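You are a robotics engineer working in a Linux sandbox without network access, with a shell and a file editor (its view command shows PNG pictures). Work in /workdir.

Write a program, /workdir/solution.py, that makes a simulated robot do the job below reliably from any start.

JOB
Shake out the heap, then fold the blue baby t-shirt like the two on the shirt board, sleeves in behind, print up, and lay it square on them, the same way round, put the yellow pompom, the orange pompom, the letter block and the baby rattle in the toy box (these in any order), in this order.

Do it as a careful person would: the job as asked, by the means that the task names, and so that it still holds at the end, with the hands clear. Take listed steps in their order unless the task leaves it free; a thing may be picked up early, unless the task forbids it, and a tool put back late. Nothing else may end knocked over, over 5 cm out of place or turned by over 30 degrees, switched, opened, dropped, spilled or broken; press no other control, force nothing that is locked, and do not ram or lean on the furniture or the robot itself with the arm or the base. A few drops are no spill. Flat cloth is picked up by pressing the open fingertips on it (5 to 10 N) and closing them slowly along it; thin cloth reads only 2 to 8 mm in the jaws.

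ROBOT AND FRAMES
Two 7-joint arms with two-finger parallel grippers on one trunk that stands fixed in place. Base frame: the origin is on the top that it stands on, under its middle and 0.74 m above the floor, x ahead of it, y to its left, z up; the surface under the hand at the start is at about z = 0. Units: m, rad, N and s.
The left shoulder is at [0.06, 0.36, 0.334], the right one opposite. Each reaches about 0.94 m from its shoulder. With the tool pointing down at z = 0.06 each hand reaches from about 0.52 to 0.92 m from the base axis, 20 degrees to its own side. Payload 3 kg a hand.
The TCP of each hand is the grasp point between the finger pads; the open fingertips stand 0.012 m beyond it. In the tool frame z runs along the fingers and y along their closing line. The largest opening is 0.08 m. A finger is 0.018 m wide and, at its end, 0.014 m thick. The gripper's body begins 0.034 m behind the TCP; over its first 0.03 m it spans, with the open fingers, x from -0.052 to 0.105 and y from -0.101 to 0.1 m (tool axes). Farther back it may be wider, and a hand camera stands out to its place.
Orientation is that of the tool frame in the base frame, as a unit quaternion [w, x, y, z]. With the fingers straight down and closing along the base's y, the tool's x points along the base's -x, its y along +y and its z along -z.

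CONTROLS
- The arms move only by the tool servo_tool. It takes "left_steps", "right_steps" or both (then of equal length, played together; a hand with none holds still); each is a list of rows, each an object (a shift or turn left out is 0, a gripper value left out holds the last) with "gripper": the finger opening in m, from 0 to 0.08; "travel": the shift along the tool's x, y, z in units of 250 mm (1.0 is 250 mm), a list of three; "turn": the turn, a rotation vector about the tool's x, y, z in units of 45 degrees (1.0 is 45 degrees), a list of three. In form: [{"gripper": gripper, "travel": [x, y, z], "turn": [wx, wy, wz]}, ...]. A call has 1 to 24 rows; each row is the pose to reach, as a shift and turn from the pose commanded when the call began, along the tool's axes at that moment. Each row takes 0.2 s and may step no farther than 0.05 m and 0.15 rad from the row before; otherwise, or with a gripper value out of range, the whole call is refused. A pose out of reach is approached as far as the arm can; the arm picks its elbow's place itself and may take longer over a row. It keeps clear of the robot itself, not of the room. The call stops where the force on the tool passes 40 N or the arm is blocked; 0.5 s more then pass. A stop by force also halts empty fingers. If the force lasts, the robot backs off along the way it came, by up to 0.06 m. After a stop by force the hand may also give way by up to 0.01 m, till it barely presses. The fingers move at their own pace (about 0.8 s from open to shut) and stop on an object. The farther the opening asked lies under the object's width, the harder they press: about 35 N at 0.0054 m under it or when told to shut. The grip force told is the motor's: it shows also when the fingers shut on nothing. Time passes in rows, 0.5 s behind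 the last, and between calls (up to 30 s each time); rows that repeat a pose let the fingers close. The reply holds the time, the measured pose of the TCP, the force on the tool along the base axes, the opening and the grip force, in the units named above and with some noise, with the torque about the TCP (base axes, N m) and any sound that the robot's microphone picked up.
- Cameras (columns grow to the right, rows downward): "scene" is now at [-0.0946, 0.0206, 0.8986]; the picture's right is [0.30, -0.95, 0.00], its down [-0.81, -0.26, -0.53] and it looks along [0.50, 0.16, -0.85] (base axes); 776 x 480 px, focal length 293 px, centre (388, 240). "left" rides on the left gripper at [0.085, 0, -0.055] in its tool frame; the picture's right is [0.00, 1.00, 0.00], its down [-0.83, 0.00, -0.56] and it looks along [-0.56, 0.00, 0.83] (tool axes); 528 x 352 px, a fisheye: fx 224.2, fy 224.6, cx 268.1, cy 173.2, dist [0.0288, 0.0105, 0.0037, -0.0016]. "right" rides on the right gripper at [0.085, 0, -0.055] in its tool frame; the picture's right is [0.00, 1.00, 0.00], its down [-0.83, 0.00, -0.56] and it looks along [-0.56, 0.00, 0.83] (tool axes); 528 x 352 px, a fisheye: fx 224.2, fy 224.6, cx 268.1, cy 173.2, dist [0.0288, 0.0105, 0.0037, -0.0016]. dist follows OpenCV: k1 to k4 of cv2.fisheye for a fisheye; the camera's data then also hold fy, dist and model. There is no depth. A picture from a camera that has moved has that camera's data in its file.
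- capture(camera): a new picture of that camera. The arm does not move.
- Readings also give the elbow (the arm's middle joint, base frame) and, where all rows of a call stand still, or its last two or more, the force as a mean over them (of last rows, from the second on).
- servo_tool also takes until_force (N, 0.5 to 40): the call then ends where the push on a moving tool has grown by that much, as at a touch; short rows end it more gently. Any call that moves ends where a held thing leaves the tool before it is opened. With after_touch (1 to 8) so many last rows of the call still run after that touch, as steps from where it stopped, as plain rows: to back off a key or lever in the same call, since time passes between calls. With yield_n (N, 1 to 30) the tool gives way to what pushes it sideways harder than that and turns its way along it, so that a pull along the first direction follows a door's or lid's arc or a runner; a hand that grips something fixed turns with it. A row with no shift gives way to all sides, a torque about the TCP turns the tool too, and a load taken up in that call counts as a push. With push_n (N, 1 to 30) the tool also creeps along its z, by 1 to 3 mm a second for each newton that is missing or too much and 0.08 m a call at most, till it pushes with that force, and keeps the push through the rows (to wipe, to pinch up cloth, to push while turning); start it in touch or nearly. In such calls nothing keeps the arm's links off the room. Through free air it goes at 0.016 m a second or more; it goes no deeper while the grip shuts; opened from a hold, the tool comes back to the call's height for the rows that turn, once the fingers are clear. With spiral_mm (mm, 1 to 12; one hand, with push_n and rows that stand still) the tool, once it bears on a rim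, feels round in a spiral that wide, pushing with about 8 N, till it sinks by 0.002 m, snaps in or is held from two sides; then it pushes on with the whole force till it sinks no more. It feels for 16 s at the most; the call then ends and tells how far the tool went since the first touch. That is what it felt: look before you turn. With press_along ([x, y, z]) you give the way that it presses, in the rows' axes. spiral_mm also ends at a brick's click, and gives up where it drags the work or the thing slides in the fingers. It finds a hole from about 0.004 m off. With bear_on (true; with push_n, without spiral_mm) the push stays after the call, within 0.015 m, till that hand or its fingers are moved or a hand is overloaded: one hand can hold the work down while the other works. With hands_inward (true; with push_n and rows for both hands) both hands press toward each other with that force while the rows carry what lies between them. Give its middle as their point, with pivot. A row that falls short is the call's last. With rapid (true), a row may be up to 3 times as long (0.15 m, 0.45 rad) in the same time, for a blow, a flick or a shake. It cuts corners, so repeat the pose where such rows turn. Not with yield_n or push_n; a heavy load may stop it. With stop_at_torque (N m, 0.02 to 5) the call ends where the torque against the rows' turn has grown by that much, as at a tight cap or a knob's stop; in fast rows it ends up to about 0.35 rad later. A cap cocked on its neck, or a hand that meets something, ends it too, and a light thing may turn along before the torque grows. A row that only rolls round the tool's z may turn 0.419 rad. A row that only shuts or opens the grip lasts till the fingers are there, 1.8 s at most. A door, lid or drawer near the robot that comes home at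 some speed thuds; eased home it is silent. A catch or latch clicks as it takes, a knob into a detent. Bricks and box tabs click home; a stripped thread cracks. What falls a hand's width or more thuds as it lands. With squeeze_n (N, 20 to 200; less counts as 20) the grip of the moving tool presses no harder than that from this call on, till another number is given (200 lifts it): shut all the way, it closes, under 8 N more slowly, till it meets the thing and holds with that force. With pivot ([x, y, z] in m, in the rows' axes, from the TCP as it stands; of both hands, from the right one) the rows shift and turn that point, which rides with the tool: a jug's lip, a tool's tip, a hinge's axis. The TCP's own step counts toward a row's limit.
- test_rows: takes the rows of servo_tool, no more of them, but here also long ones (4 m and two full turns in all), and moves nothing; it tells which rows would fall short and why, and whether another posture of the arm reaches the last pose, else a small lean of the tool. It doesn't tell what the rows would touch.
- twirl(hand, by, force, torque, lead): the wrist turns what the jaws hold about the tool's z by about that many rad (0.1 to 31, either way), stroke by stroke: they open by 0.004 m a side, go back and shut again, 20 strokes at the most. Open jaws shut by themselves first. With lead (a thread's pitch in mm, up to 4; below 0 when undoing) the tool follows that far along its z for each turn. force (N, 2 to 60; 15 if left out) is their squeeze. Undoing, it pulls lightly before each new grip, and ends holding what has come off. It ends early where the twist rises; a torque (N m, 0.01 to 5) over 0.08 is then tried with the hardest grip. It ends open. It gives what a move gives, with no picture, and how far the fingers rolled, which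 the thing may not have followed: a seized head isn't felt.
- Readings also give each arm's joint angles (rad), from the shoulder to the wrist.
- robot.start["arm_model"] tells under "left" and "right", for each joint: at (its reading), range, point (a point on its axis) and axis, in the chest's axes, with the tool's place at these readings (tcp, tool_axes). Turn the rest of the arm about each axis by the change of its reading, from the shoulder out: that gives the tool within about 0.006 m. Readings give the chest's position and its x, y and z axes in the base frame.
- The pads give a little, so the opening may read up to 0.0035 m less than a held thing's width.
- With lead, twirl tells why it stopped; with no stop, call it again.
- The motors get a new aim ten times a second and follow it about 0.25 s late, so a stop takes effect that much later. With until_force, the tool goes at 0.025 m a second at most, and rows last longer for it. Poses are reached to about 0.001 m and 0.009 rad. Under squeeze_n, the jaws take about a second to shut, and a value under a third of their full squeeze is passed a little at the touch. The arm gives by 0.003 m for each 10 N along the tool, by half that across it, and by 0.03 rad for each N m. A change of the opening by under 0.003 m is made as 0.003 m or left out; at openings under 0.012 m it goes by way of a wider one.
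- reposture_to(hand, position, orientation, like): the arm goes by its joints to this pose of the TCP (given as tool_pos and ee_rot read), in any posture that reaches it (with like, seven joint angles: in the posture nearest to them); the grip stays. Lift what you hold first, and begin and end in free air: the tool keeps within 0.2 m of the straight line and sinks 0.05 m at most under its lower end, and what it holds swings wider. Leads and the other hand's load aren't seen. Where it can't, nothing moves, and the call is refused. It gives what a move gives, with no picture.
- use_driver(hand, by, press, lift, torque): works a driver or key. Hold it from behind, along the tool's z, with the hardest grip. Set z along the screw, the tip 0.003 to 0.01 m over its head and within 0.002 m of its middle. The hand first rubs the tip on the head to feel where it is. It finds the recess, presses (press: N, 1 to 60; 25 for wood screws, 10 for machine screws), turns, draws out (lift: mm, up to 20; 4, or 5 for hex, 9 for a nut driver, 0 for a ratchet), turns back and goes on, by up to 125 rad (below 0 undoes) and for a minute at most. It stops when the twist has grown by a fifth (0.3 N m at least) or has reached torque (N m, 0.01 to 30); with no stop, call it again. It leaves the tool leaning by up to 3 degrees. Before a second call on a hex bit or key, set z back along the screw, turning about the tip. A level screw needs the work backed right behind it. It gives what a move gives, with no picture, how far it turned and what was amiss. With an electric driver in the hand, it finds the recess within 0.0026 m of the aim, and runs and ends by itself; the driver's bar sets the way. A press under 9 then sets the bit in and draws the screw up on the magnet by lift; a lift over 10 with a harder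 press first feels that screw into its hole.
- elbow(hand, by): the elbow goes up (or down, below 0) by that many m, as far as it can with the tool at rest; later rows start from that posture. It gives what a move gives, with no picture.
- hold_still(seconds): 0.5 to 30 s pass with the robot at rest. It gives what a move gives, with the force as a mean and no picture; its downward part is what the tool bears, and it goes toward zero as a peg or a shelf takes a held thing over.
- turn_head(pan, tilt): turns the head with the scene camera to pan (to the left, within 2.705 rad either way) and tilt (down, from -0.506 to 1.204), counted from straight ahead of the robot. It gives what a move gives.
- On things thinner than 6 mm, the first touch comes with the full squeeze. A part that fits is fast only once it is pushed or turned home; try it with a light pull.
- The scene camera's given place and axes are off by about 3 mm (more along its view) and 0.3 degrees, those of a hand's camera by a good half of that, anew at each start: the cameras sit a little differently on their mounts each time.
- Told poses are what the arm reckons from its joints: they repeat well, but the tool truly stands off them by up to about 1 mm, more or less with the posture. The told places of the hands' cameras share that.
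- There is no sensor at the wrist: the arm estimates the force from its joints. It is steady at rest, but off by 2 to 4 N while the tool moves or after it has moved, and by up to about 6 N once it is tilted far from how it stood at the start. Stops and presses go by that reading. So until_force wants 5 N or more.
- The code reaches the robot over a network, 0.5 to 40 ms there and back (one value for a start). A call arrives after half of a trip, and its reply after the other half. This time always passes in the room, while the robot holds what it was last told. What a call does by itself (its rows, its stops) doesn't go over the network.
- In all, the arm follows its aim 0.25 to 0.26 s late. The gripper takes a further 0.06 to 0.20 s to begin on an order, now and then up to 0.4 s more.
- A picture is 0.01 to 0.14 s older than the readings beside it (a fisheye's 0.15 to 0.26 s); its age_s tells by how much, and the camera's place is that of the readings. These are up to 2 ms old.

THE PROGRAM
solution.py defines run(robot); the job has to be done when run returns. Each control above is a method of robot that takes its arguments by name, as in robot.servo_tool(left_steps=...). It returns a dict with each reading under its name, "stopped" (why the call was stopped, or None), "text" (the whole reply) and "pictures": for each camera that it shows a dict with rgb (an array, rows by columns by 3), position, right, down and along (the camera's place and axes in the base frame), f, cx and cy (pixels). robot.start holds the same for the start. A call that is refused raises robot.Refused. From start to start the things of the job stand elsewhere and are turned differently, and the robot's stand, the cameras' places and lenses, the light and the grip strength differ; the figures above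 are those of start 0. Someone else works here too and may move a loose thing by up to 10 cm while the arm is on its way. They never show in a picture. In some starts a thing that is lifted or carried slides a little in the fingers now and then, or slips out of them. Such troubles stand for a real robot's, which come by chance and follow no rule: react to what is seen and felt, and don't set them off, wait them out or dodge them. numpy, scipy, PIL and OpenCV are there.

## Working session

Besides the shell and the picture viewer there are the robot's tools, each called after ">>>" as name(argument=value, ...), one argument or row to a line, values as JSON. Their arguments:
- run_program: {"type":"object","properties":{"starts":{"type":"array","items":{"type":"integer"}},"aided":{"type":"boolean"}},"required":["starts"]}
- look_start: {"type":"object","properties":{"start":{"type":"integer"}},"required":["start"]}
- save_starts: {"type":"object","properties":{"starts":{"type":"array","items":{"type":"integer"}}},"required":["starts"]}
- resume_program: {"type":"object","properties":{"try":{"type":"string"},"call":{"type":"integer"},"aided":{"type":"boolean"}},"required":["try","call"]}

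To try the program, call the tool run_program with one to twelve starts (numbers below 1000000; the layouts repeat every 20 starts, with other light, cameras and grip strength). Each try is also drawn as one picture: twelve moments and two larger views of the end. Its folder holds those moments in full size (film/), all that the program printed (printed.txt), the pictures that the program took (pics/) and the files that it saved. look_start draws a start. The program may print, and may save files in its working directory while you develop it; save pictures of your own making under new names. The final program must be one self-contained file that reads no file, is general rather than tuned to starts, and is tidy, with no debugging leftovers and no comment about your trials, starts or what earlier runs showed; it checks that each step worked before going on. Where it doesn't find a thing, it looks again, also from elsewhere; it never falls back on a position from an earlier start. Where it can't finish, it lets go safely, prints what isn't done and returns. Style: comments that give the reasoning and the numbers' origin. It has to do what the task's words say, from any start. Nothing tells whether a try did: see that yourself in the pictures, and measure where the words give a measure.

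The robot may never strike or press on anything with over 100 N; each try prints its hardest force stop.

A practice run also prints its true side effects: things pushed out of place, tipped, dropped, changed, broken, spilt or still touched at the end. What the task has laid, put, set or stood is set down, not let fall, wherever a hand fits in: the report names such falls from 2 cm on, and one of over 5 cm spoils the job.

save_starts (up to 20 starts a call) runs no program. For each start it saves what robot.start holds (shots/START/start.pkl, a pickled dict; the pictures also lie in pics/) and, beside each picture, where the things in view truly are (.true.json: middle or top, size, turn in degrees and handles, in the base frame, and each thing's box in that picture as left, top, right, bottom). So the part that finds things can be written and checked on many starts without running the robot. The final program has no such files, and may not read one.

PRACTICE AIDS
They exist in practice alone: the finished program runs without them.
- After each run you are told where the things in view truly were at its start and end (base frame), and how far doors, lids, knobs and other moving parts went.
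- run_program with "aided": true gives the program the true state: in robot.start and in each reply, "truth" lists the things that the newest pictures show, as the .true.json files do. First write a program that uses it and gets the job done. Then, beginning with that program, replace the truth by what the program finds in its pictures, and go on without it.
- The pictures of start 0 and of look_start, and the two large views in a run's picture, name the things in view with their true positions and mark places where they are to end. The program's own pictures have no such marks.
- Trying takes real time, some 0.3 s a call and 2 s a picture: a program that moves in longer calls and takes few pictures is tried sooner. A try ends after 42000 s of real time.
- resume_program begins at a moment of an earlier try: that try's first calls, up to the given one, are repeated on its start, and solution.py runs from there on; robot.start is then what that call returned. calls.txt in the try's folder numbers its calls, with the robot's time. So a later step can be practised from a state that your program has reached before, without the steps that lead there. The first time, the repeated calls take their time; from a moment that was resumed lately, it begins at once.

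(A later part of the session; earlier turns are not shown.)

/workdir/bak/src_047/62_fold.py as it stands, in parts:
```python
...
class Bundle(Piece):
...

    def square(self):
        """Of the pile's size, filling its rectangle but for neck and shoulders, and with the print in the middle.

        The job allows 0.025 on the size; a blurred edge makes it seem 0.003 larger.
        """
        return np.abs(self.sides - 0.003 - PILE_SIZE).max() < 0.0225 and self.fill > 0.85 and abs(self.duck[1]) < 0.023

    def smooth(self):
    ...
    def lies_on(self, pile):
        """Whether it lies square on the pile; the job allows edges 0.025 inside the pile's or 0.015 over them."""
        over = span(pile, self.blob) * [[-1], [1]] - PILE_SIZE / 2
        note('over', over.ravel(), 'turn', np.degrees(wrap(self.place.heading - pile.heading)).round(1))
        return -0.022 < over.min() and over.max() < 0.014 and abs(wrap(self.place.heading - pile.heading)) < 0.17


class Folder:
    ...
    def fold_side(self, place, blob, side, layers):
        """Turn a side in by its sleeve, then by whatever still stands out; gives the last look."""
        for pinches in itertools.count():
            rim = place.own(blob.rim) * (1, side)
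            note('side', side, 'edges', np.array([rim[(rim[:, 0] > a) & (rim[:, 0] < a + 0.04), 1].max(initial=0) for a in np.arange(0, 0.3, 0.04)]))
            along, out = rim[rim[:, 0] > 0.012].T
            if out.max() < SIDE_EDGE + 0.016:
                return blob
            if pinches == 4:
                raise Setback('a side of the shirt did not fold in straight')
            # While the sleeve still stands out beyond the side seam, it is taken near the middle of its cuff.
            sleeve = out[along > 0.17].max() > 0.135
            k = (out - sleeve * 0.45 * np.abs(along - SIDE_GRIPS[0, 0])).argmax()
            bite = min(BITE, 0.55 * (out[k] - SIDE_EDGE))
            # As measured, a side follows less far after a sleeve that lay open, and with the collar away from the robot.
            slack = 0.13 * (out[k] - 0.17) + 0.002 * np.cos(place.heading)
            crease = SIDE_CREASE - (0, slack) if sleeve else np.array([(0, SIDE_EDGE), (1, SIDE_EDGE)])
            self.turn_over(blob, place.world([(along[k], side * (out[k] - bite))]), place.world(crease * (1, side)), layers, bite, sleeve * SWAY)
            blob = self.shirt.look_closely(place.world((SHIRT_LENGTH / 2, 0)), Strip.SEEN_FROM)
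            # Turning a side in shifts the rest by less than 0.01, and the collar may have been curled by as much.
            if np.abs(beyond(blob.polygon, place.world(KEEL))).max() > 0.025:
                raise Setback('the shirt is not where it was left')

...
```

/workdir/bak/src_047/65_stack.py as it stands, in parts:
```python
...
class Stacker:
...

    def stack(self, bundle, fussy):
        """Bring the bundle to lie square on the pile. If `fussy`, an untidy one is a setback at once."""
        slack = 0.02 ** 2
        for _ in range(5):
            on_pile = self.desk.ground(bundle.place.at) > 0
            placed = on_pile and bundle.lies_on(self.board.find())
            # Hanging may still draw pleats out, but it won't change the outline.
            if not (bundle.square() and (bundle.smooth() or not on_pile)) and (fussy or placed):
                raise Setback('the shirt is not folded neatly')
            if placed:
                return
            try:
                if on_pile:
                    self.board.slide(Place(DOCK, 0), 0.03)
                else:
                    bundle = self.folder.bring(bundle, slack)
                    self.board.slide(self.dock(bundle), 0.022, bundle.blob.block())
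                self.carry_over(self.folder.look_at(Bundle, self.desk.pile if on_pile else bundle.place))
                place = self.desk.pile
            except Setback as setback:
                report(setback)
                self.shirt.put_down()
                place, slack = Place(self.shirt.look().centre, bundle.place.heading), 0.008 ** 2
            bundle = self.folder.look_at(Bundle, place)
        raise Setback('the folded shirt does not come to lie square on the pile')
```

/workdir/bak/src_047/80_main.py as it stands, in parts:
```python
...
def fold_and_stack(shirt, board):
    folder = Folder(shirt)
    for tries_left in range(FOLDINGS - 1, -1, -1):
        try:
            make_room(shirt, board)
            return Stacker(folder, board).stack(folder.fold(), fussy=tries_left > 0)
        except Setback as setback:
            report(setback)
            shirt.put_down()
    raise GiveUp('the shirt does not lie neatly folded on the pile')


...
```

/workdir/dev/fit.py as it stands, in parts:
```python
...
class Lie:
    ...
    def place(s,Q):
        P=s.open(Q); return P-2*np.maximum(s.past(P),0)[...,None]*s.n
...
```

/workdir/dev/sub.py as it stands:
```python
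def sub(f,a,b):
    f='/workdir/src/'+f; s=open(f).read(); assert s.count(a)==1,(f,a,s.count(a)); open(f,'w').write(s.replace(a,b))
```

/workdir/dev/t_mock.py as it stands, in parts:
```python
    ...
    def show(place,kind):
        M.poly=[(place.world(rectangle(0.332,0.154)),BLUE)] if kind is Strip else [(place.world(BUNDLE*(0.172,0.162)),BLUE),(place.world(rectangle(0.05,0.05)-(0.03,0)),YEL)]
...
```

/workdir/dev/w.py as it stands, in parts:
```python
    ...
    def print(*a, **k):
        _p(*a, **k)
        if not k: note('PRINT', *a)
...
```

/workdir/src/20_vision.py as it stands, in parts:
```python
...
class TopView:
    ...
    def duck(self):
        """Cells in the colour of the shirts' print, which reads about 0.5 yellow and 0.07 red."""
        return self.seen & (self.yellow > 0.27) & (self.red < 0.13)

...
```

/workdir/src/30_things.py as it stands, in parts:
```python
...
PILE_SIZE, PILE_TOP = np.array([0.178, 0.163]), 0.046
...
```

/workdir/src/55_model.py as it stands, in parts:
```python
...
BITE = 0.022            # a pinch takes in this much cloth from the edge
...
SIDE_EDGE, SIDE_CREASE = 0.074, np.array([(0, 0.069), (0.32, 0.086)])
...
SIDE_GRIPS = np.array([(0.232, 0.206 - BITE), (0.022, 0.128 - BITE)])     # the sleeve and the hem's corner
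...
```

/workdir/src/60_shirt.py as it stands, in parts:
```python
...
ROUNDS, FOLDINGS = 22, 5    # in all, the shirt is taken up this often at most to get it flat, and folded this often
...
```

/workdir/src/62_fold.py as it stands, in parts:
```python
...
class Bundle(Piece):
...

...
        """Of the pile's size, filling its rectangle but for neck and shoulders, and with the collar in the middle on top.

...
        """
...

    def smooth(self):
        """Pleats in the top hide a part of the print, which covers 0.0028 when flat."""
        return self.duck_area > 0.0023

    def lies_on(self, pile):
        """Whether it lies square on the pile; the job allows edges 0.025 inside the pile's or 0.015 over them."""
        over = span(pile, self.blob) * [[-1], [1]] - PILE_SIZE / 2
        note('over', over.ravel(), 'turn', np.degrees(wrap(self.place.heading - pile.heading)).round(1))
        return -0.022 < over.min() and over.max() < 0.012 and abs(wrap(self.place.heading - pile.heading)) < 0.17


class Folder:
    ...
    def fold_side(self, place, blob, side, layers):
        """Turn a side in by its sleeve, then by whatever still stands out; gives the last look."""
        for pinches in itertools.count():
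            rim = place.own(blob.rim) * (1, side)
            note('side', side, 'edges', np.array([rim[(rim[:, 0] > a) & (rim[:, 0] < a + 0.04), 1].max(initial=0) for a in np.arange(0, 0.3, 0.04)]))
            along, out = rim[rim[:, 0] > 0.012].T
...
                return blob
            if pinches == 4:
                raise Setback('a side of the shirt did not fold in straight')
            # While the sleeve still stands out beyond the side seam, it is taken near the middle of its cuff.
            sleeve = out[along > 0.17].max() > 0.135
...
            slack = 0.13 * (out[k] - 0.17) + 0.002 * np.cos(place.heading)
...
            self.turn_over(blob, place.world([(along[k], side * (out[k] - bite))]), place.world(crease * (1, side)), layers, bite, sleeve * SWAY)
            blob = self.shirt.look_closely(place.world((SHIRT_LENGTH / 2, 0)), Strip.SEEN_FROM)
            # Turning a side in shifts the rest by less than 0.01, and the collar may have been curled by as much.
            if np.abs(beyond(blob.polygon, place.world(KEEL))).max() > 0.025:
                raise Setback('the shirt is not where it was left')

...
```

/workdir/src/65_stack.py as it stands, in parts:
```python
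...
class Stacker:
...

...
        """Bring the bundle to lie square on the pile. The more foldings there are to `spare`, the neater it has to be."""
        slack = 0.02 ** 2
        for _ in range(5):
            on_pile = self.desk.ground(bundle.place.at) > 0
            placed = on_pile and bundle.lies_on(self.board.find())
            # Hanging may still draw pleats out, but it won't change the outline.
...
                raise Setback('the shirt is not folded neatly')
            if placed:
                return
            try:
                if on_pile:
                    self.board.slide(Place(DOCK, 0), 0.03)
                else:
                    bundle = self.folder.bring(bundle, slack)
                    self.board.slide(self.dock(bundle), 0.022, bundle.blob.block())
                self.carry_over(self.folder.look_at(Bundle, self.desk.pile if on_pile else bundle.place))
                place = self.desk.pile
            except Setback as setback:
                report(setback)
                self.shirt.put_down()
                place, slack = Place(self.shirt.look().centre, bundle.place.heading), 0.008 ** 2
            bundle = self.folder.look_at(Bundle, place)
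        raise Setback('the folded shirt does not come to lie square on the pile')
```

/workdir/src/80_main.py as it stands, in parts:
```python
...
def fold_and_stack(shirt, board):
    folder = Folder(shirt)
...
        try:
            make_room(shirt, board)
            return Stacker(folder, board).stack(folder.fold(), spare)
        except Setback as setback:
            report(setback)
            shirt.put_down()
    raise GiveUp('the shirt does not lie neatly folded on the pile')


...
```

```bash
cd /workdir; cat > dev/e48.py <<'E'
import sys; sys.path.insert(0,'dev')
from sub import sub
sub('62_fold.py', """            if out.max() < SIDE_EDGE + 0.016:
                return blob
""", """            # A narrow flap at the hem unrolls under the upper half, so that end is held to a closer limit at first.
            excess = out - SIDE_EDGE - np.where((along < 0.06) & (pinches < 2), 0.008, 0.016)
            if excess.max() < 0:
                return blob
""")
sub('62_fold.py', """            k = (out - sleeve * 0.45 * np.abs(along - SIDE_GRIPS[0, 0])).argmax()
            bite = min(BITE, 0.55 * (out[k] - SIDE_EDGE))
            # As measured, a side follows less far after a sleeve that lay open, and with the collar away from the robot.
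            slack = 0.13 * (out[k] - 0.17) + 0.002 * np.cos(place.heading)
            crease = SIDE_CREASE - (0, slack) if sleeve else np.array([(0, SIDE_EDGE), (1, SIDE_EDGE)])
""", """            k = (excess - sleeve * 0.45 * np.abs(along - SIDE_GRIPS[0, 0])).argmax()
            # As measured, a side follows less far after a sleeve that lay open, and with the collar away from the robot;
            # a flap of less than 0.03 springs back by some 0.006.
            slack = 0.13 * (out[k] - 0.17) + 0.002 * np.cos(place.heading)
            edge = SIDE_EDGE - np.interp(out[k] - SIDE_EDGE, (0.015, 0.03), (0.006, 0))
            crease = SIDE_CREASE - (0, slack) if sleeve else np.array([(0, edge), (1, edge)])
            bite = np.clip(0.55 * (out[k] - edge), 0.009, BITE)
""")
sub('62_fold.py', """    def square(self):
        \"\"\"Of the pile's size, filling its rectangle but for neck and shoulders, and with the print in the middle.

        The job allows 0.025 on the size; a blurred edge makes it seem 0.003 larger.
        \"\"\"
        return np.abs(self.sides - 0.003 - PILE_SIZE).max() < 0.0225 and self.fill > 0.85 and abs(self.duck[1]) < 0.023
""", """    def square(self, strict):
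        \"\"\"Of the pile's size, filling its rectangle but for neck and shoulders, and with the collar in the middle on top.

        The job allows 0.025 on the size; a blurred edge makes it seem 0.003 larger. Being `strict` leaves room for
        what the eye misses: the corners of a wide one will hang over the pile's edges, where they hardly show.
        \"\"\"
        larger, (ahead, aside) = self.sides - 0.003 - PILE_SIZE, self.duck
        # The collar ends 0.12 beyond the print; with much less, it has rolled over the end.
        return (np.abs(larger).max() < 0.0225 and self.fill > 0.85 and abs(aside) < 0.023 and self.sides[0] / 2 - ahead > 0.098
                and not (strict and (larger.max() > 0.015 or abs(aside) > 0.017)))
""")
sub('62_fold.py', "over.max() < 0.014 and", "over.max() < 0.012 and")
sub('65_stack.py', """    def stack(self, bundle, fussy):
        \"\"\"Bring the bundle to lie square on the pile. If `fussy`, an untidy one is a setback at once.\"\"\"
""", """    def stack(self, bundle, spare):
        \"\"\"Bring the bundle to lie square on the pile. The more foldings there are to `spare`, the neater it has to be.\"\"\"
""")
sub('65_stack.py', "if not (bundle.square() and (bundle.smooth() or not on_pile)) and (fussy or placed):",
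 "if not (bundle.square(strict=spare > 1) and (bundle.smooth() or not on_pile)) and (spare or placed):")
sub('80_main.py', "for tries_left in range(FOLDINGS - 1, -1, -1):", "for spare in reversed(range(FOLDINGS)):")
sub('80_main.py', "fussy=tries_left > 0)", "spare)")
E
python3 dev/e48.py; cat dev/w.py; cat build.sh; cat dev/log.py; grep -h "bundle" runs/04[3-7]_start*/log.txt | python3 -c "
import sys,re
for l in sys.stdin:
    m=re.search(r'bundle \[(.*?)\] (\S+) sides \[(.*?)\] fill (\S+) duck \[(.*?)\] (\d+)',l)
    if m:
        at=list(map(float,m.group(1).split())); s=list(map(float,m.group(3).split())); d=list(map(float,m.group(5).split()))
        if at[1]<-0.33: print(at,s,m.group(4),d,m.group(6),round(s[0]/2-d[0],3))
"
```

```text
import traceback
_run = run
def run(robot):
    global ROUNDS, FOLDINGS, print
    ROUNDS, FOLDINGS = 13, 3
    _p = print
    def print(*a, **k):
        _p(*a, **k)
        if not k: note('PRINT', *a)
    try: _run(robot); note('END')
    except Exception as e: note('FAILED', traceback.format_exc()[-900:])
#!/bin/sh
cat src/[1-8]*.py dev/log.py dev/$1.py > solution.py && python3 -m pyflakes solution.py 2>/dev/null; python3 -c "import ast;ast.parse(open('solution.py').read())" && wc -l solution.py


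# ---- development only
import time, json, os
_LOG = open('log.txt', 'a'); _T0 = time.time()
try: LANE = int(os.getcwd().split('start')[-1])
except ValueError: LANE = 0
np.set_printoptions(precision=3, suppress=True, linewidth=200)
def note(*a): print(*a, file=_LOG, flush=True)
_call = Rig.call
_N = [0]
def _logged(self, tool, **kw):
    r = _call(self, tool, **kw); _N[0] += 1; l = self.state
    if tool == 'capture':
        note(f"   #{_N[0]} pic {kw['camera']}")
        for t in r.get('truth', []) or []:
            if 'blue' in t['name']: note('      truth', json.dumps({k: t[k] for k in t if k not in ('name', 'box')}).replace(' ', ''))
    elif tool == 'test_rows':
        if 'every row' not in r['text']: note(f'   #{_N[0]} test:', r['text'][:230].replace('\n', ' '))
    else:
        hs = [h for h in HANDS if h + '_steps' in kw] or HANDS
        note(f"   #{_N[0]} [{time.time()-_T0:.0f}s t={l['t']:.1f}]", tool if tool != 'servo_tool' else len(kw[hs[0] + '_steps']), *[k for k in kw if 'steps' not in k],
             ' '.join(f"{h[0]}:{np.round(l[h+'_tool_pos'],3).tolist()} Fz{l[h+'_force'][2]:.0f} w{l[h+'_gripper_width']*1000:.1f} e{l[h+'_elbow'][2]:.2f}".replace(', ', ',') for h in hs), (l['stopped'] or '')[:110], 'SHORT' if 'out of reach' in r.get('text','') else '')
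        if 'out of reach' in r.get('text', '') or 'blocked' in (l['stopped'] or ''):
            note('      WHY', r['text'][:r['text'].find('t: ')][:330].replace('\n', ' '), '|', *[np.round(l[h + '_joint angles'], 2).tolist() for h in hs], *[np.round(l[h + '_elbow'], 2).tolist() for h in hs])
    return r
Rig.call = _logged
def report(s): note('SETBACK', str(s)[:300])
[0.445, -0.399] [0.183, 0.196] 0.9 [-0.028, 0.024] 638 0.119
[0.424, -0.378] [0.196, 0.173] 0.86 [-0.018, 0.016] 697 0.116
[0.425, -0.36] [0.199, 0.171] 0.89 [-0.018, 0.023] 686 0.118
[0.426, -0.359] [0.167, 0.205] 0.87 [-0.025, -0.019] 585 0.109
[0.426, -0.358] [0.166, 0.206] 0.87 [-0.026, -0.02] 590 0.109
[0.426, -0.359] [0.167, 0.206] 0.87 [-0.026, -0.02] 593 0.11
[0.417, -0.414] [0.184, 0.184] 0.86 [-0.025, 0.019] 680 0.117
[0.41, -0.411] [0.176, 0.191] 0.89 [-0.029, 0.009] 615 0.117
[0.406, -0.424] [0.183, 0.172] 0.92 [-0.027, -0.001] 423 0.118
[0.424, -0.43] [0.178, 0.167] 0.94 [-0.028, 0.011] 689 0.117
[0.425, -0.401] [0.17, 0.155] 0.93 [-0.035, 0.004] 695 0.12
[0.374, -0.4] [0.157, 0.254] 0.75 [-0.03, -0.011] 696 0.108
[0.375, -0.418] [0.23, 0.189] 0.75 [0.005, -0.006] 280 0.11
[0.406, -0.344] [0.164, 0.232] 0.71 [0.002, 0.002] 368 0.08
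[0.409, -0.364] [0.172, 0.223] 0.77 [-0.018, 0.01] 668 0.104
[0.416, -0.445] [0.181, 0.177] 0.94 [-0.027, 0.012] 640 0.117
[0.382, -0.447] [0.174, 0.165] 0.92 [-0.039, 0.011] 592 0.126
[0.415, -0.376] [0.162, 0.171] 0.84 [-0.032, 0.034] 613 0.113
[0.437, -0.421] [0.177, 0.165] 0.93 [-0.02, 0.003] 708 0.108
[0.432, -0.361] [0.174, 0.144] 0.97 [-0.029, 0.005] 664 0.116
[0.42, -0.451] [0.177, 0.176] 0.93 [-0.016, 0.009] 740 0.104
[0.366, -0.465] [0.167, 0.162] 0.94 [-0.04, 0.011] 680 0.123
[0.378, -0.466] [0.168, 0.165] 0.92 [-0.037, 0.014] 696 0.121
[0.391, -0.449] [0.173, 0.192] 0.86 [-0.023, 0.007] 687 0.109
[0.388, -0.458] [0.175, 0.153] 0.99 [-0.025, 0.001] 688 0.112
[0.435, -0.362] [0.167, 0.147] 0.97 [-0.033, 0.0] 760 0.117
[0.395, -0.457] [0.174, 0.162] 0.96 [-0.015, 0.01] 703 0.102
[0.427, -0.357] [0.173, 0.147] 0.96 [-0.032, 0.006] 761 0.118
[0.435, -0.382] [0.177, 0.164] 0.94 [-0.038, 0.008] 718 0.127
[0.435, -0.356] [0.171, 0.163] 0.97 [-0.026, 0.013] 697 0.112
[0.437, -0.354] [0.17, 0.174] 0.96 [-0.031, -0.003] 636 0.116
[0.398, -0.459] [0.175, 0.181] 0.92 [-0.022, -0.005] 678 0.109
[0.441, -0.362] [0.175, 0.182] 0.92 [-0.022, -0.005] 680 0.109
[0.443, -0.358] [0.167, 0.188] 0.89 [-0.008, -0.002] 678 0.091
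[0.432, -0.425] [0.183, 0.154] 0.92 [-0.031, 0.02] 738 0.122
```

```bash
cd /workdir; cat src/20_vision.py src/30_things.py src/50_desk.py
```

```text
# ---------------------------------------------------------------- top views

# The grid covers the desk in front of the robot; 2 mm is about what the cameras resolve there.
CELL, CORNER = 0.002, np.array([0.80, 0.50])
GRID = CORNER - CELL * np.stack(np.meshgrid(np.arange(370), np.arange(690), indexing='ij'), -1)


def project(picture, points):
    d = points - np.asarray(picture['position'])
    x, y, z = (d @ np.asarray(picture[axis]) for axis in ('right', 'down', 'along'))
    if picture.get('model') == 'fisheye':
        r = np.maximum(np.hypot(x, y), 1e-9)
        angle = np.arctan2(r, z)
        scale = angle * np.polyval([*picture['dist'][::-1], 1], angle ** 2) / r
    else:
        scale = 1 / np.maximum(z, 1e-6)
    return picture['cx'] + picture['f'] * x * scale, picture['cy'] + picture.get('fy', picture['f']) * y * scale


def balanced(rgb):
    """The picture without its colour cast: desk, wall and robot, which fill most of it, are grey."""
    rgb = rgb.astype(np.float32)
    sample = rgb[::4, ::4].reshape(-1, 3)
    low, high = sample.min(1), sample.max(1)
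    grey = sample[(low > 40) & (high < 250) & (low > 0.62 * high) & (sample[:, 2] < 1.25 * sample[:, 0])]
    return rgb / np.median(grey / grey.mean(1, keepdims=True), axis=0) if len(grey) > 200 else rgb


def square(cells):
    return np.ones((cells, cells), np.uint8)


class TopView:
    """Pictures projected onto the level plane at height z; each cell comes from the nearest camera."""

    def __init__(self, pictures, z):
        self.rgb = np.zeros((*GRID.shape[:2], 3), np.float32)
        nearest = np.full(GRID.shape[:2], np.inf)
        for picture in pictures:
            rows, columns = picture['rgb'].shape[:2]
            u, v = project(picture, np.dstack([GRID, np.full(GRID.shape[:2], z)]))
            seen = (u > 1) & (u < columns - 1) & (v > 1) & (v < rows - 1)
            if picture.get('model') == 'fisheye':
                # The hand's own fingers begin at 0.64 of the picture's height, the dark rim at 1.15 f.
                seen &= (v < 0.62 * rows) & (np.hypot(u - picture['cx'], v - picture['cy']) < 1.1 * picture['f'])
            away = np.where(seen, length(GRID - np.asarray(picture['position'])[:2]), np.inf)
            rgb = cv2.remap(balanced(picture['rgb']), np.float32(u - 0.5), np.float32(v - 0.5), cv2.INTER_LINEAR)
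            self.rgb[away < nearest] = rgb[away < nearest]
            nearest = np.minimum(nearest, away)
        self.seen, self.z, self.eye = np.isfinite(nearest), z, np.asarray(pictures[0]['position'])
        r, g, b = np.moveaxis(cv2.GaussianBlur(self.rgb, (0, 0), 0.8) + 4, -1, 0)
        # Colour ratios that do not change with brightness; all are 0 on grey.
        self.warm, self.red, self.yellow = (r - b) / (r + b), (r - g) / (r + g), (g - b) / (g + b)

    def sees(self, points):
        cells = np.clip(np.round((CORNER - points) / CELL).astype(int), 0, np.array(self.seen.shape) - 1)
        return cv2.erode(self.seen.astype(np.uint8), square(5))[cells[..., 0], cells[..., 1]] > 0

    def blobs(self, mask, gap=0.01, least=0.0002):
        """Filled patches of a mask, largest first; gaps are bridged, specks under `least` m2 dropped."""
        mask = cv2.morphologyEx((mask & self.seen).astype(np.uint8), cv2.MORPH_OPEN, square(3))
        mask = cv2.morphologyEx(mask, cv2.MORPH_CLOSE, square(int(gap / CELL) | 1))
        rings, _ = cv2.findContours(mask, cv2.RETR_EXTERNAL, cv2.CHAIN_APPROX_NONE)
        rings = [ring for ring in rings if cv2.contourArea(ring) * CELL ** 2 > least]
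        return [Blob(self, ring) for ring in sorted(rings, key=cv2.contourArea, reverse=True)]

    def shirt(self):
        # The blue cloth reads about -0.28 warm and -0.19 red; the limits lie half way to grey.
        blobs = self.blobs((self.warm < -0.15) & (self.red < -0.09), least=0.002)
        # The print may reach up to a fold, so it counts as cloth too.
        return self.blobs(blobs[0].mask | (self.duck() & blobs[0].hull().mask))[0] if blobs else None

    def duck(self):
        """Cells in the colour of the shirts' print, which reads about 0.5 yellow and 0.07 red."""
        return self.seen & (self.yellow > 0.27) & (self.red < 0.13)

    def square_edges(self, at, inner, outer):
        """The bearing, within 45 degrees of x, of the edges of a square that show in a ring round a point."""
        along, across = np.gradient(cv2.GaussianBlur(self.rgb[..., 0], (0, 0), 0.6))
        slope = (along + 1j * across)[(length(GRID - at) > inner) & (length(GRID - at) < outer)]
        return float(np.angle(np.sum(slope ** 4 / (np.abs(slope) ** 2 + 1))) / 4)

    def cardboard(self, share=1.0):
        """Cells in the colour of the box and the shirt board, about 0.27 warm and 0.11 red, or a share of it."""
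        return (self.warm > 0.16 * share) & (self.red > 0.05 * share) & (self.yellow > 0.08 * share) & (self.warm < 0.45)


class Blob:
    """A patch in a top view: its cells and the part of its rim that is a true edge, not the view's."""

    def __init__(self, view, ring):
        self.view, self.ring = view, ring
        self.mask = cv2.drawContours(np.zeros(GRID.shape[:2], np.uint8), [ring], -1, 1, -1) > 0
        self.points = GRID[self.mask]
        self.centre, self.area = self.points.mean(0), len(self.points) * CELL ** 2
        self.polygon = CORNER - CELL * ring[:, 0, ::-1]
        rim, normals = edge_points(self.polygon)
        row, column = np.round((CORNER - rim) / CELL).astype(int).T
        true_edge = cv2.erode(view.seen.astype(np.uint8), square(7), borderValue=0)[row, column] > 0
        self.whole = bool(true_edge.all())
        # The ring runs through the outermost cells' middles, half a cell inside the edge.
        self.rim, self.normals = (rim + normals * CELL / 2)[true_edge], normals[true_edge]

    def hull(self, *others):
        return Blob(self.view, cv2.convexHull(np.vstack([blob.ring for blob in (self, *others)])))

    def block(self):
        """The least rectangle round it, as place, sides and a height that cloth stays under."""
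        middle, sides, degrees = cv2.minAreaRect(self.polygon.astype(np.float32))
        return Place(middle, np.radians(degrees)), np.array(sides), 0.05

    def cuboid(self, sides, bottom, top):
        """The place of the cuboid whose silhouette is most like this patch, and the mean miss of the rim."""
        eye, fits = self.view.eye, []
        spread = (eye[2] - self.view.z) / (eye[2] - np.array([bottom, top]))
        for heading in np.radians(np.arange(-90, 90, 2)):
            place = Place(self.centre, heading)
            for _ in range(2):
                corners = eye[:2] + (place.world(rectangle(*sides)) - eye[:2]) * spread[:, None, None]
                silhouette = cv2.convexHull(corners.reshape(-1, 2).astype(np.float32))[:, 0]
                moments = cv2.moments(silhouette)
                shift = self.centre - np.array([moments['m10'], moments['m01']]) / moments['m00']
                place.at += shift
            fits.append((np.abs(beyond(silhouette + shift, self.rim)).mean(), place))
        miss, place = min(fits, key=lambda fit: fit[0])
        return place, miss


class Outline:
    """The known outline of a flat thing, to be matched to a rim that may show only a part of it."""

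    NEAR = 0.006    # a rim point this near counts as on the outline: two pixels of the scene camera

    def __init__(self, polygon, part=slice(None)):
        self.polygon = np.asarray(polygon, float)
        self.points, self.normals = (values[part] for values in edge_points(polygon))
        self.tree = cKDTree(self.oriented(self.points, self.normals))

    @staticmethod
    def oriented(points, normals):
        """Points for a neighbour search in which an edge facing another way counts as farther."""
        return np.hstack([points, 0.008 * normals])

    def settle(self, place, blob, within=0.02):
        """Slide the outline from `place` onto the blob's rim, heeding ever nearer points only."""
        for reach in np.maximum(within * 0.75 ** np.arange(8), 0.007):
            rim = place.own(blob.rim)
            away, k = self.tree.query(self.oriented(rim, turned(blob.normals, -place.heading)))
            near = away < reach
            if near.sum() < 10:
                break
            rim, normal = rim[near], self.normals[k[near]]
            rates = np.column_stack([normal, rim[:, 0] * normal[:, 1] - rim[:, 1] * normal[:, 0]])
            misses = ((rim - self.points[k[near]]) * normal).sum(1)
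            # The small damping holds still what a lone straight edge leaves free.
            step = np.linalg.solve(rates.T @ rates + np.diag([0.5, 0.5, 0.002]), rates.T @ misses)
            place = Place(place.world(step[:2]), place.heading + step[2])
        return place

    def shown(self, place, blob):
        """For each point of the outline, whether the blob's rim runs there."""
        rim = cKDTree(self.oriented(place.own(blob.rim), turned(blob.normals, -place.heading)))
        return rim.query(self.oriented(self.points, self.normals))[0] < 1.3 * self.NEAR

    def score(self, place, blob):
        """Rim on the outline speaks for a place, rim well outside it against."""
        return self.shown(place, blob).sum() - 0.7 * (beyond(self.polygon, place.own(blob.rim)) > 2 * self.NEAR).sum()

    def find(self, blob):
        """Likely places, best first: rim points vote for the shifts that put a like-facing edge on them."""
        bin_size, peaks = 0.008, []
        for heading in np.radians(np.arange(0, 360, 4)):
            i, j = np.nonzero(blob.normals @ turned(self.normals, heading).T > 0.95)
            bins = np.round((blob.rim[i] - turned(self.points[j], heading) - blob.centre) / bin_size).astype(int) + 100
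            votes = np.bincount(bins[:, 0] * 200 + bins[:, 1], minlength=40000).reshape(200, 200)
            votes = cv2.GaussianBlur(votes.astype(np.float32), (3, 3), 0.7)
            best = np.array(np.unravel_index(votes.argmax(), votes.shape))
            peaks.append((votes.max(), Place(blob.centre + (best - 100) * bin_size, heading)))
        tops = [p for k, p in enumerate(peaks) if p[0] >= max(peaks[k - 1][0], peaks[(k + 1) % len(peaks)][0])]
        places = [self.settle(place, blob) for _, place in sorted(tops, key=lambda p: -p[0])[:10]]
        return sorted(places, key=lambda place: -self.score(place, blob))


# ---------------------------------------------------------------- the things on the desk

# The shirt board's first axis points to the collars.
BOARD_SIZE, BOARD_TOP = np.array([0.24, 0.21]), 0.006
BOARD = Outline(rectangle(*BOARD_SIZE))
PILE_SIZE, PILE_TOP = np.array([0.178, 0.163]), 0.046
BOX_SIZE, BOX_RIM, BOX_FLOOR = np.array([0.15, 0.18]), 0.056, 0.010
TOY_BOARD_TOP, TUB_RIM = 0.006, 0.07


def find_pile(pictures):
    """The place of the folded shirts, heading toward their collars, or None."""
    view, top = TopView(pictures, 0.005), TopView(pictures, PILE_TOP)
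    # The grey shirts hardly differ from the desk, but they lie square and in the middle of their board.
    for duck in top.blobs(top.duck(), least=0.0008):
        # They may hide stretches of the board's margin and shade the rest, so all its pieces round the print are taken.
        pieces = view.blobs(view.cardboard(0.6) & (length(GRID - duck.centre) < 0.21), least=0.0001)
        board = pieces[0].hull(*pieces) if pieces and duck.centre[1] < 0 else None
        if board and 0.55 < board.area / BOARD_SIZE.prod() < 1.3:
            place = BOARD.find(board)[0]
            if BOARD.shown(place, board).mean() > 0.5 and length(duck.centre - place.at) < 0.07:
                # The print lies toward the fold, away from the collar.
                return Place(place.at, wrap(place.heading + np.pi * (place.own(duck.centre)[0] > 0)))
    return None


def find_box(pictures):
    """The place of the toy box, heading away from the robot across its long sides, or None."""
    view = TopView(pictures, BOX_RIM)
    for blob in view.blobs(view.cardboard(), gap=0.006, least=0.02):
        body = cv2.morphologyEx(blob.mask.astype(np.uint8), cv2.MORPH_OPEN, square(11)) > 0
        for box in view.blobs(body, least=0.02)[:1]:
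            if box.whole and view.cardboard()[box.mask].mean() > 0.55:
                place, miss = box.hull().cuboid(BOX_SIZE, TOY_BOARD_TOP, BOX_RIM)
                if miss < 0.005:
                    return place
    return None


class Toy:
    """A kind of toy: the width that the jaws meet, half its height and its outline from above."""

    def __init__(self, name, width, half_height, sides):
        self.name, self.width, self.half_height, self.sides = name, width, half_height, np.array(sides)


RATTLE = Toy('baby rattle', 0.013, 0.015, (0.094, 0.030))
BLOCK = Toy('letter block', 0.036, 0.018, (0.036, 0.036))
YELLOW = Toy('yellow pompom', 0.043, 0.022, (0.045, 0.045))
ORANGE = Toy('orange pompom', 0.043, 0.022, (0.045, 0.045))


def find_toys(pictures, box):
    """The places of the toys that show, on their board, near it or in the box."""
    view = TopView(pictures, 0.025)
    own = box.own(GRID)
    about = (np.abs(own - (-0.09, 0)) < (0.32, 0.24)).all(-1)
    found = {}
    pompom = (view.yellow > 0.35) & about
    for toy, mask in ((YELLOW, pompom & (view.red > 0.11) & (view.red < 0.25)), (ORANGE, pompom & (view.red >= 0.25))):
        for blob in view.blobs(mask, least=0.0007)[:1]:
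            if blob.whole and blob.area < 0.003:
                found[toy] = Place(blob.centre, 0)
    ends = view.blobs((view.red > 0.24) & (view.yellow < 0.22) & about, gap=0.006, least=0.00025)[:2]
    if len(ends) == 2 and all(end.whole for end in ends) and 0.055 < length(ends[0].centre - ends[1].centre) < 0.09:
        found[RATTLE] = Place((ends[0].centre + ends[1].centre) / 2, bearing(ends[0].centre - ends[1].centre))
    # The green letters and frames make the block yellower for its red than cardboard and the rattle's handle.
    wood = (view.yellow > 0.07) & (view.yellow < 0.33) & (view.warm > 0) & about
    for toy, place in found.items():
        wood &= (np.abs(place.own(GRID)) > toy.sides / 2 + 0.002).any(-1)
    lettered = cv2.morphologyEx((wood & (view.yellow - view.red > 0.085)).astype(np.uint8), cv2.MORPH_OPEN, square(2))
    for blob in view.blobs(wood & (cv2.dilate(lettered, square(3)) > 0), least=0.0009):
        # Grain on the box's walls passes the same test in specks only.
        if blob.whole and blob.area < 0.005 and lettered[blob.mask].mean() > 0.5:
            top = TOY_BOARD_TOP + 2 * BLOCK.half_height
            place, miss = blob.hull().cuboid(BLOCK.sides, TOY_BOARD_TOP, top)
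            if miss < 0.005:
                # The frame on its top face tells the heading better than the silhouette does.
                found[BLOCK] = Place(place.at, TopView(pictures, top).square_edges(place.at, 0.012, 0.023))
                break
    return found


def find_tub_side(pictures, box):
    """The y of the right side of the sewing tub, which stands behind the box and is grey like the desk.

    Its rim shows as a thin bright line along x. If it doesn't, the side is put at the end of the search.
    """
    view = TopView(pictures, TUB_RIM)
    rows, ys = np.abs(GRID[:, 0, 0] - box.at[0] - 0.19) < 0.04, GRID[0, :, 1]
    brightness = np.log(view.rgb[rows].mean((0, 2)) + 1)
    ridge = brightness - (np.roll(brightness, 3) + np.roll(brightness, -3)) / 2
    ridge[np.abs(ys - box.at[1] + 0.115) > 0.075] = 0
    return ys[ridge.argmax()] - 0.004 if ridge.max() > 0.03 else box.at[1] - 0.19


# ---------------------------------------------------------------- the room to work in

# The outposts of a hand in tool axes: the undersides of the gripper's body, of its camera and of the
# block on its other side, and the wrist.
OUTPOSTS = np.array([(x, y, -0.034) for x in (-0.022, 0.022) for y in np.linspace(-0.1, 0.1, 7)]
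                    + [(x, y, -0.040) for x in (0.07, 0.105) for y in (-0.03, 0.03)] + [(-0.052, 0, -0.044)]
                    + [(*(0.07 * unit(k * np.pi / 3)), -0.28) for k in range(6)])


def gap_to(place, sides, points):
    """How far points lie outside a rectangle (below 0: inside)."""
    over = np.abs(place.own(points)) - np.asarray(sides) / 2
    return length(np.maximum(over, 0)) + np.minimum(over.max(-1), 0)


def room_among(blocks, points, z):
    """The gap from points at height z to the nearest block, given as place, sides and top.

    Heights are known better than places, so a gap over a block counts threefold.
    """
    return functools.reduce(np.minimum, (np.maximum(gap_to(place, sides, points), 3 * (z - top)) for place, sides, top in blocks))


def room_table(blocks):
    """room_among as a function that looks its answers up, since planning asks at millions of points."""
    table = room_among(blocks, GRID[::2, ::2], np.arange(0, 0.09, CELL)[:, None, None])

    def room(points, z):
        cells = np.broadcast_arrays(np.divide(z, CELL), *np.moveaxis((CORNER - points) / (2 * CELL), -1, 0))
        return table[tuple(np.clip(np.round(c).astype(int), 0, n - 1) for c, n in zip(cells, table.shape))]
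    return room


def hand_room(room, pose, shifts=np.zeros(2)):
    """The least gap round a hand, or one such gap for each of many shifts of its pose."""
    points = np.r_[pose.at, pose.z] + OUTPOSTS @ pose.axes().T
    return room(points[:, :2] + shifts[..., None, :], points[:, 2]).min(-1)


class Desk:
    """What stands round the free middle of the desk, as blocks with a height."""

    def __init__(self, box, pile, tub_side):
        self.box = box
        # The box stands at the far end of the toy board, and the tub, 0.2 deep, between it and the wall.
        self.toy_board = Place(box.world((-0.09, 0)), box.heading)
        self.wall, self.right_end = box.at[0] + 0.305, box.at[1] - 0.89
        self.fixed = [(Place((self.wall - 0.105, tub_side + 0.135), 0), (0.21, 0.27), TUB_RIM),
                      (Place((self.wall + 0.5, 0), 0), (1, 3), 2),
                      (Place((0, 0), 0), (0.18, 0.2), 2)]
        feet = [(Place(foot, 0), (0.16, 0.18), 0.3) for foot in SHOULDER.values()]
        # The toys lie well inside their board's edge; the pompoms, at its near end, stand higher than the block.
        toys = [(self.toy_board, (0.35, 0.18), TOY_BOARD_TOP + 2 * BLOCK.half_height),
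                (Place(box.world((-0.225, 0)), box.heading), (0.08, 0.18), TOY_BOARD_TOP + 2 * YELLOW.half_height)]
        self.blocks = [*self.fixed, *feet, *toys, (box, BOX_SIZE, BOX_RIM), (self.toy_board, (0.35, 0.2), TOY_BOARD_TOP)]
        # The lane is a strip along x for laying the bunched shirt, which is up to 0.3 wide, beside the toys.
        self.lane = box.at[1] - 0.28
        self.place_pile(pile)

    def place_pile(self, pile):
        self.pile = pile
        self.room = room_table([*self.blocks, (pile, BOARD_SIZE, BOARD_TOP), (pile, PILE_SIZE, PILE_TOP)])

    def ground(self, point):
        """The height of what bears the shirt at a point."""
        return PILE_TOP if gap_to(self.pile, PILE_SIZE, point) < 0 else 0.0


def survey(rig):
    """Park the arms and find the box and the pile, from the head first and then from the hands."""
    rig.call('turn_head', pan=-0.15, tilt=1.05)
    rig.park()
    scene = rig.picture('scene')
    box, pile = find_box([scene]), find_pile([scene])
    for x in (0.42, 0.34, 0.5):
        if box is None:
            rig.move({'left': Pose((x, 0.32), 0.38, -np.pi / 2)}, rest=1)
            box = find_box([rig.picture('left')])
        if pile is None:
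            rig.move({'right': overhead('right', np.array([x, -0.48]), 0.45)}, rest=1)
            pile = find_pile([rig.picture('right')])
    if box is None or pile is None:
        raise GiveUp('the toy box was not found' if box is None else 'the pile of folded shirts was not found')
    # The head's places are up to 0.015 off; a hand's camera, which looks straight down, does better.
    rig.aim_for({'left': Pose(box.at + (0.03, -0.1), 0.36, -np.pi / 2, lean=(0, -0.2))}, rest=1)
    close = rig.picture('left')
    box = find_box([close]) or box
    rig.park(['left'])
    return Desk(box, pile, find_tub_side([close], box))
```

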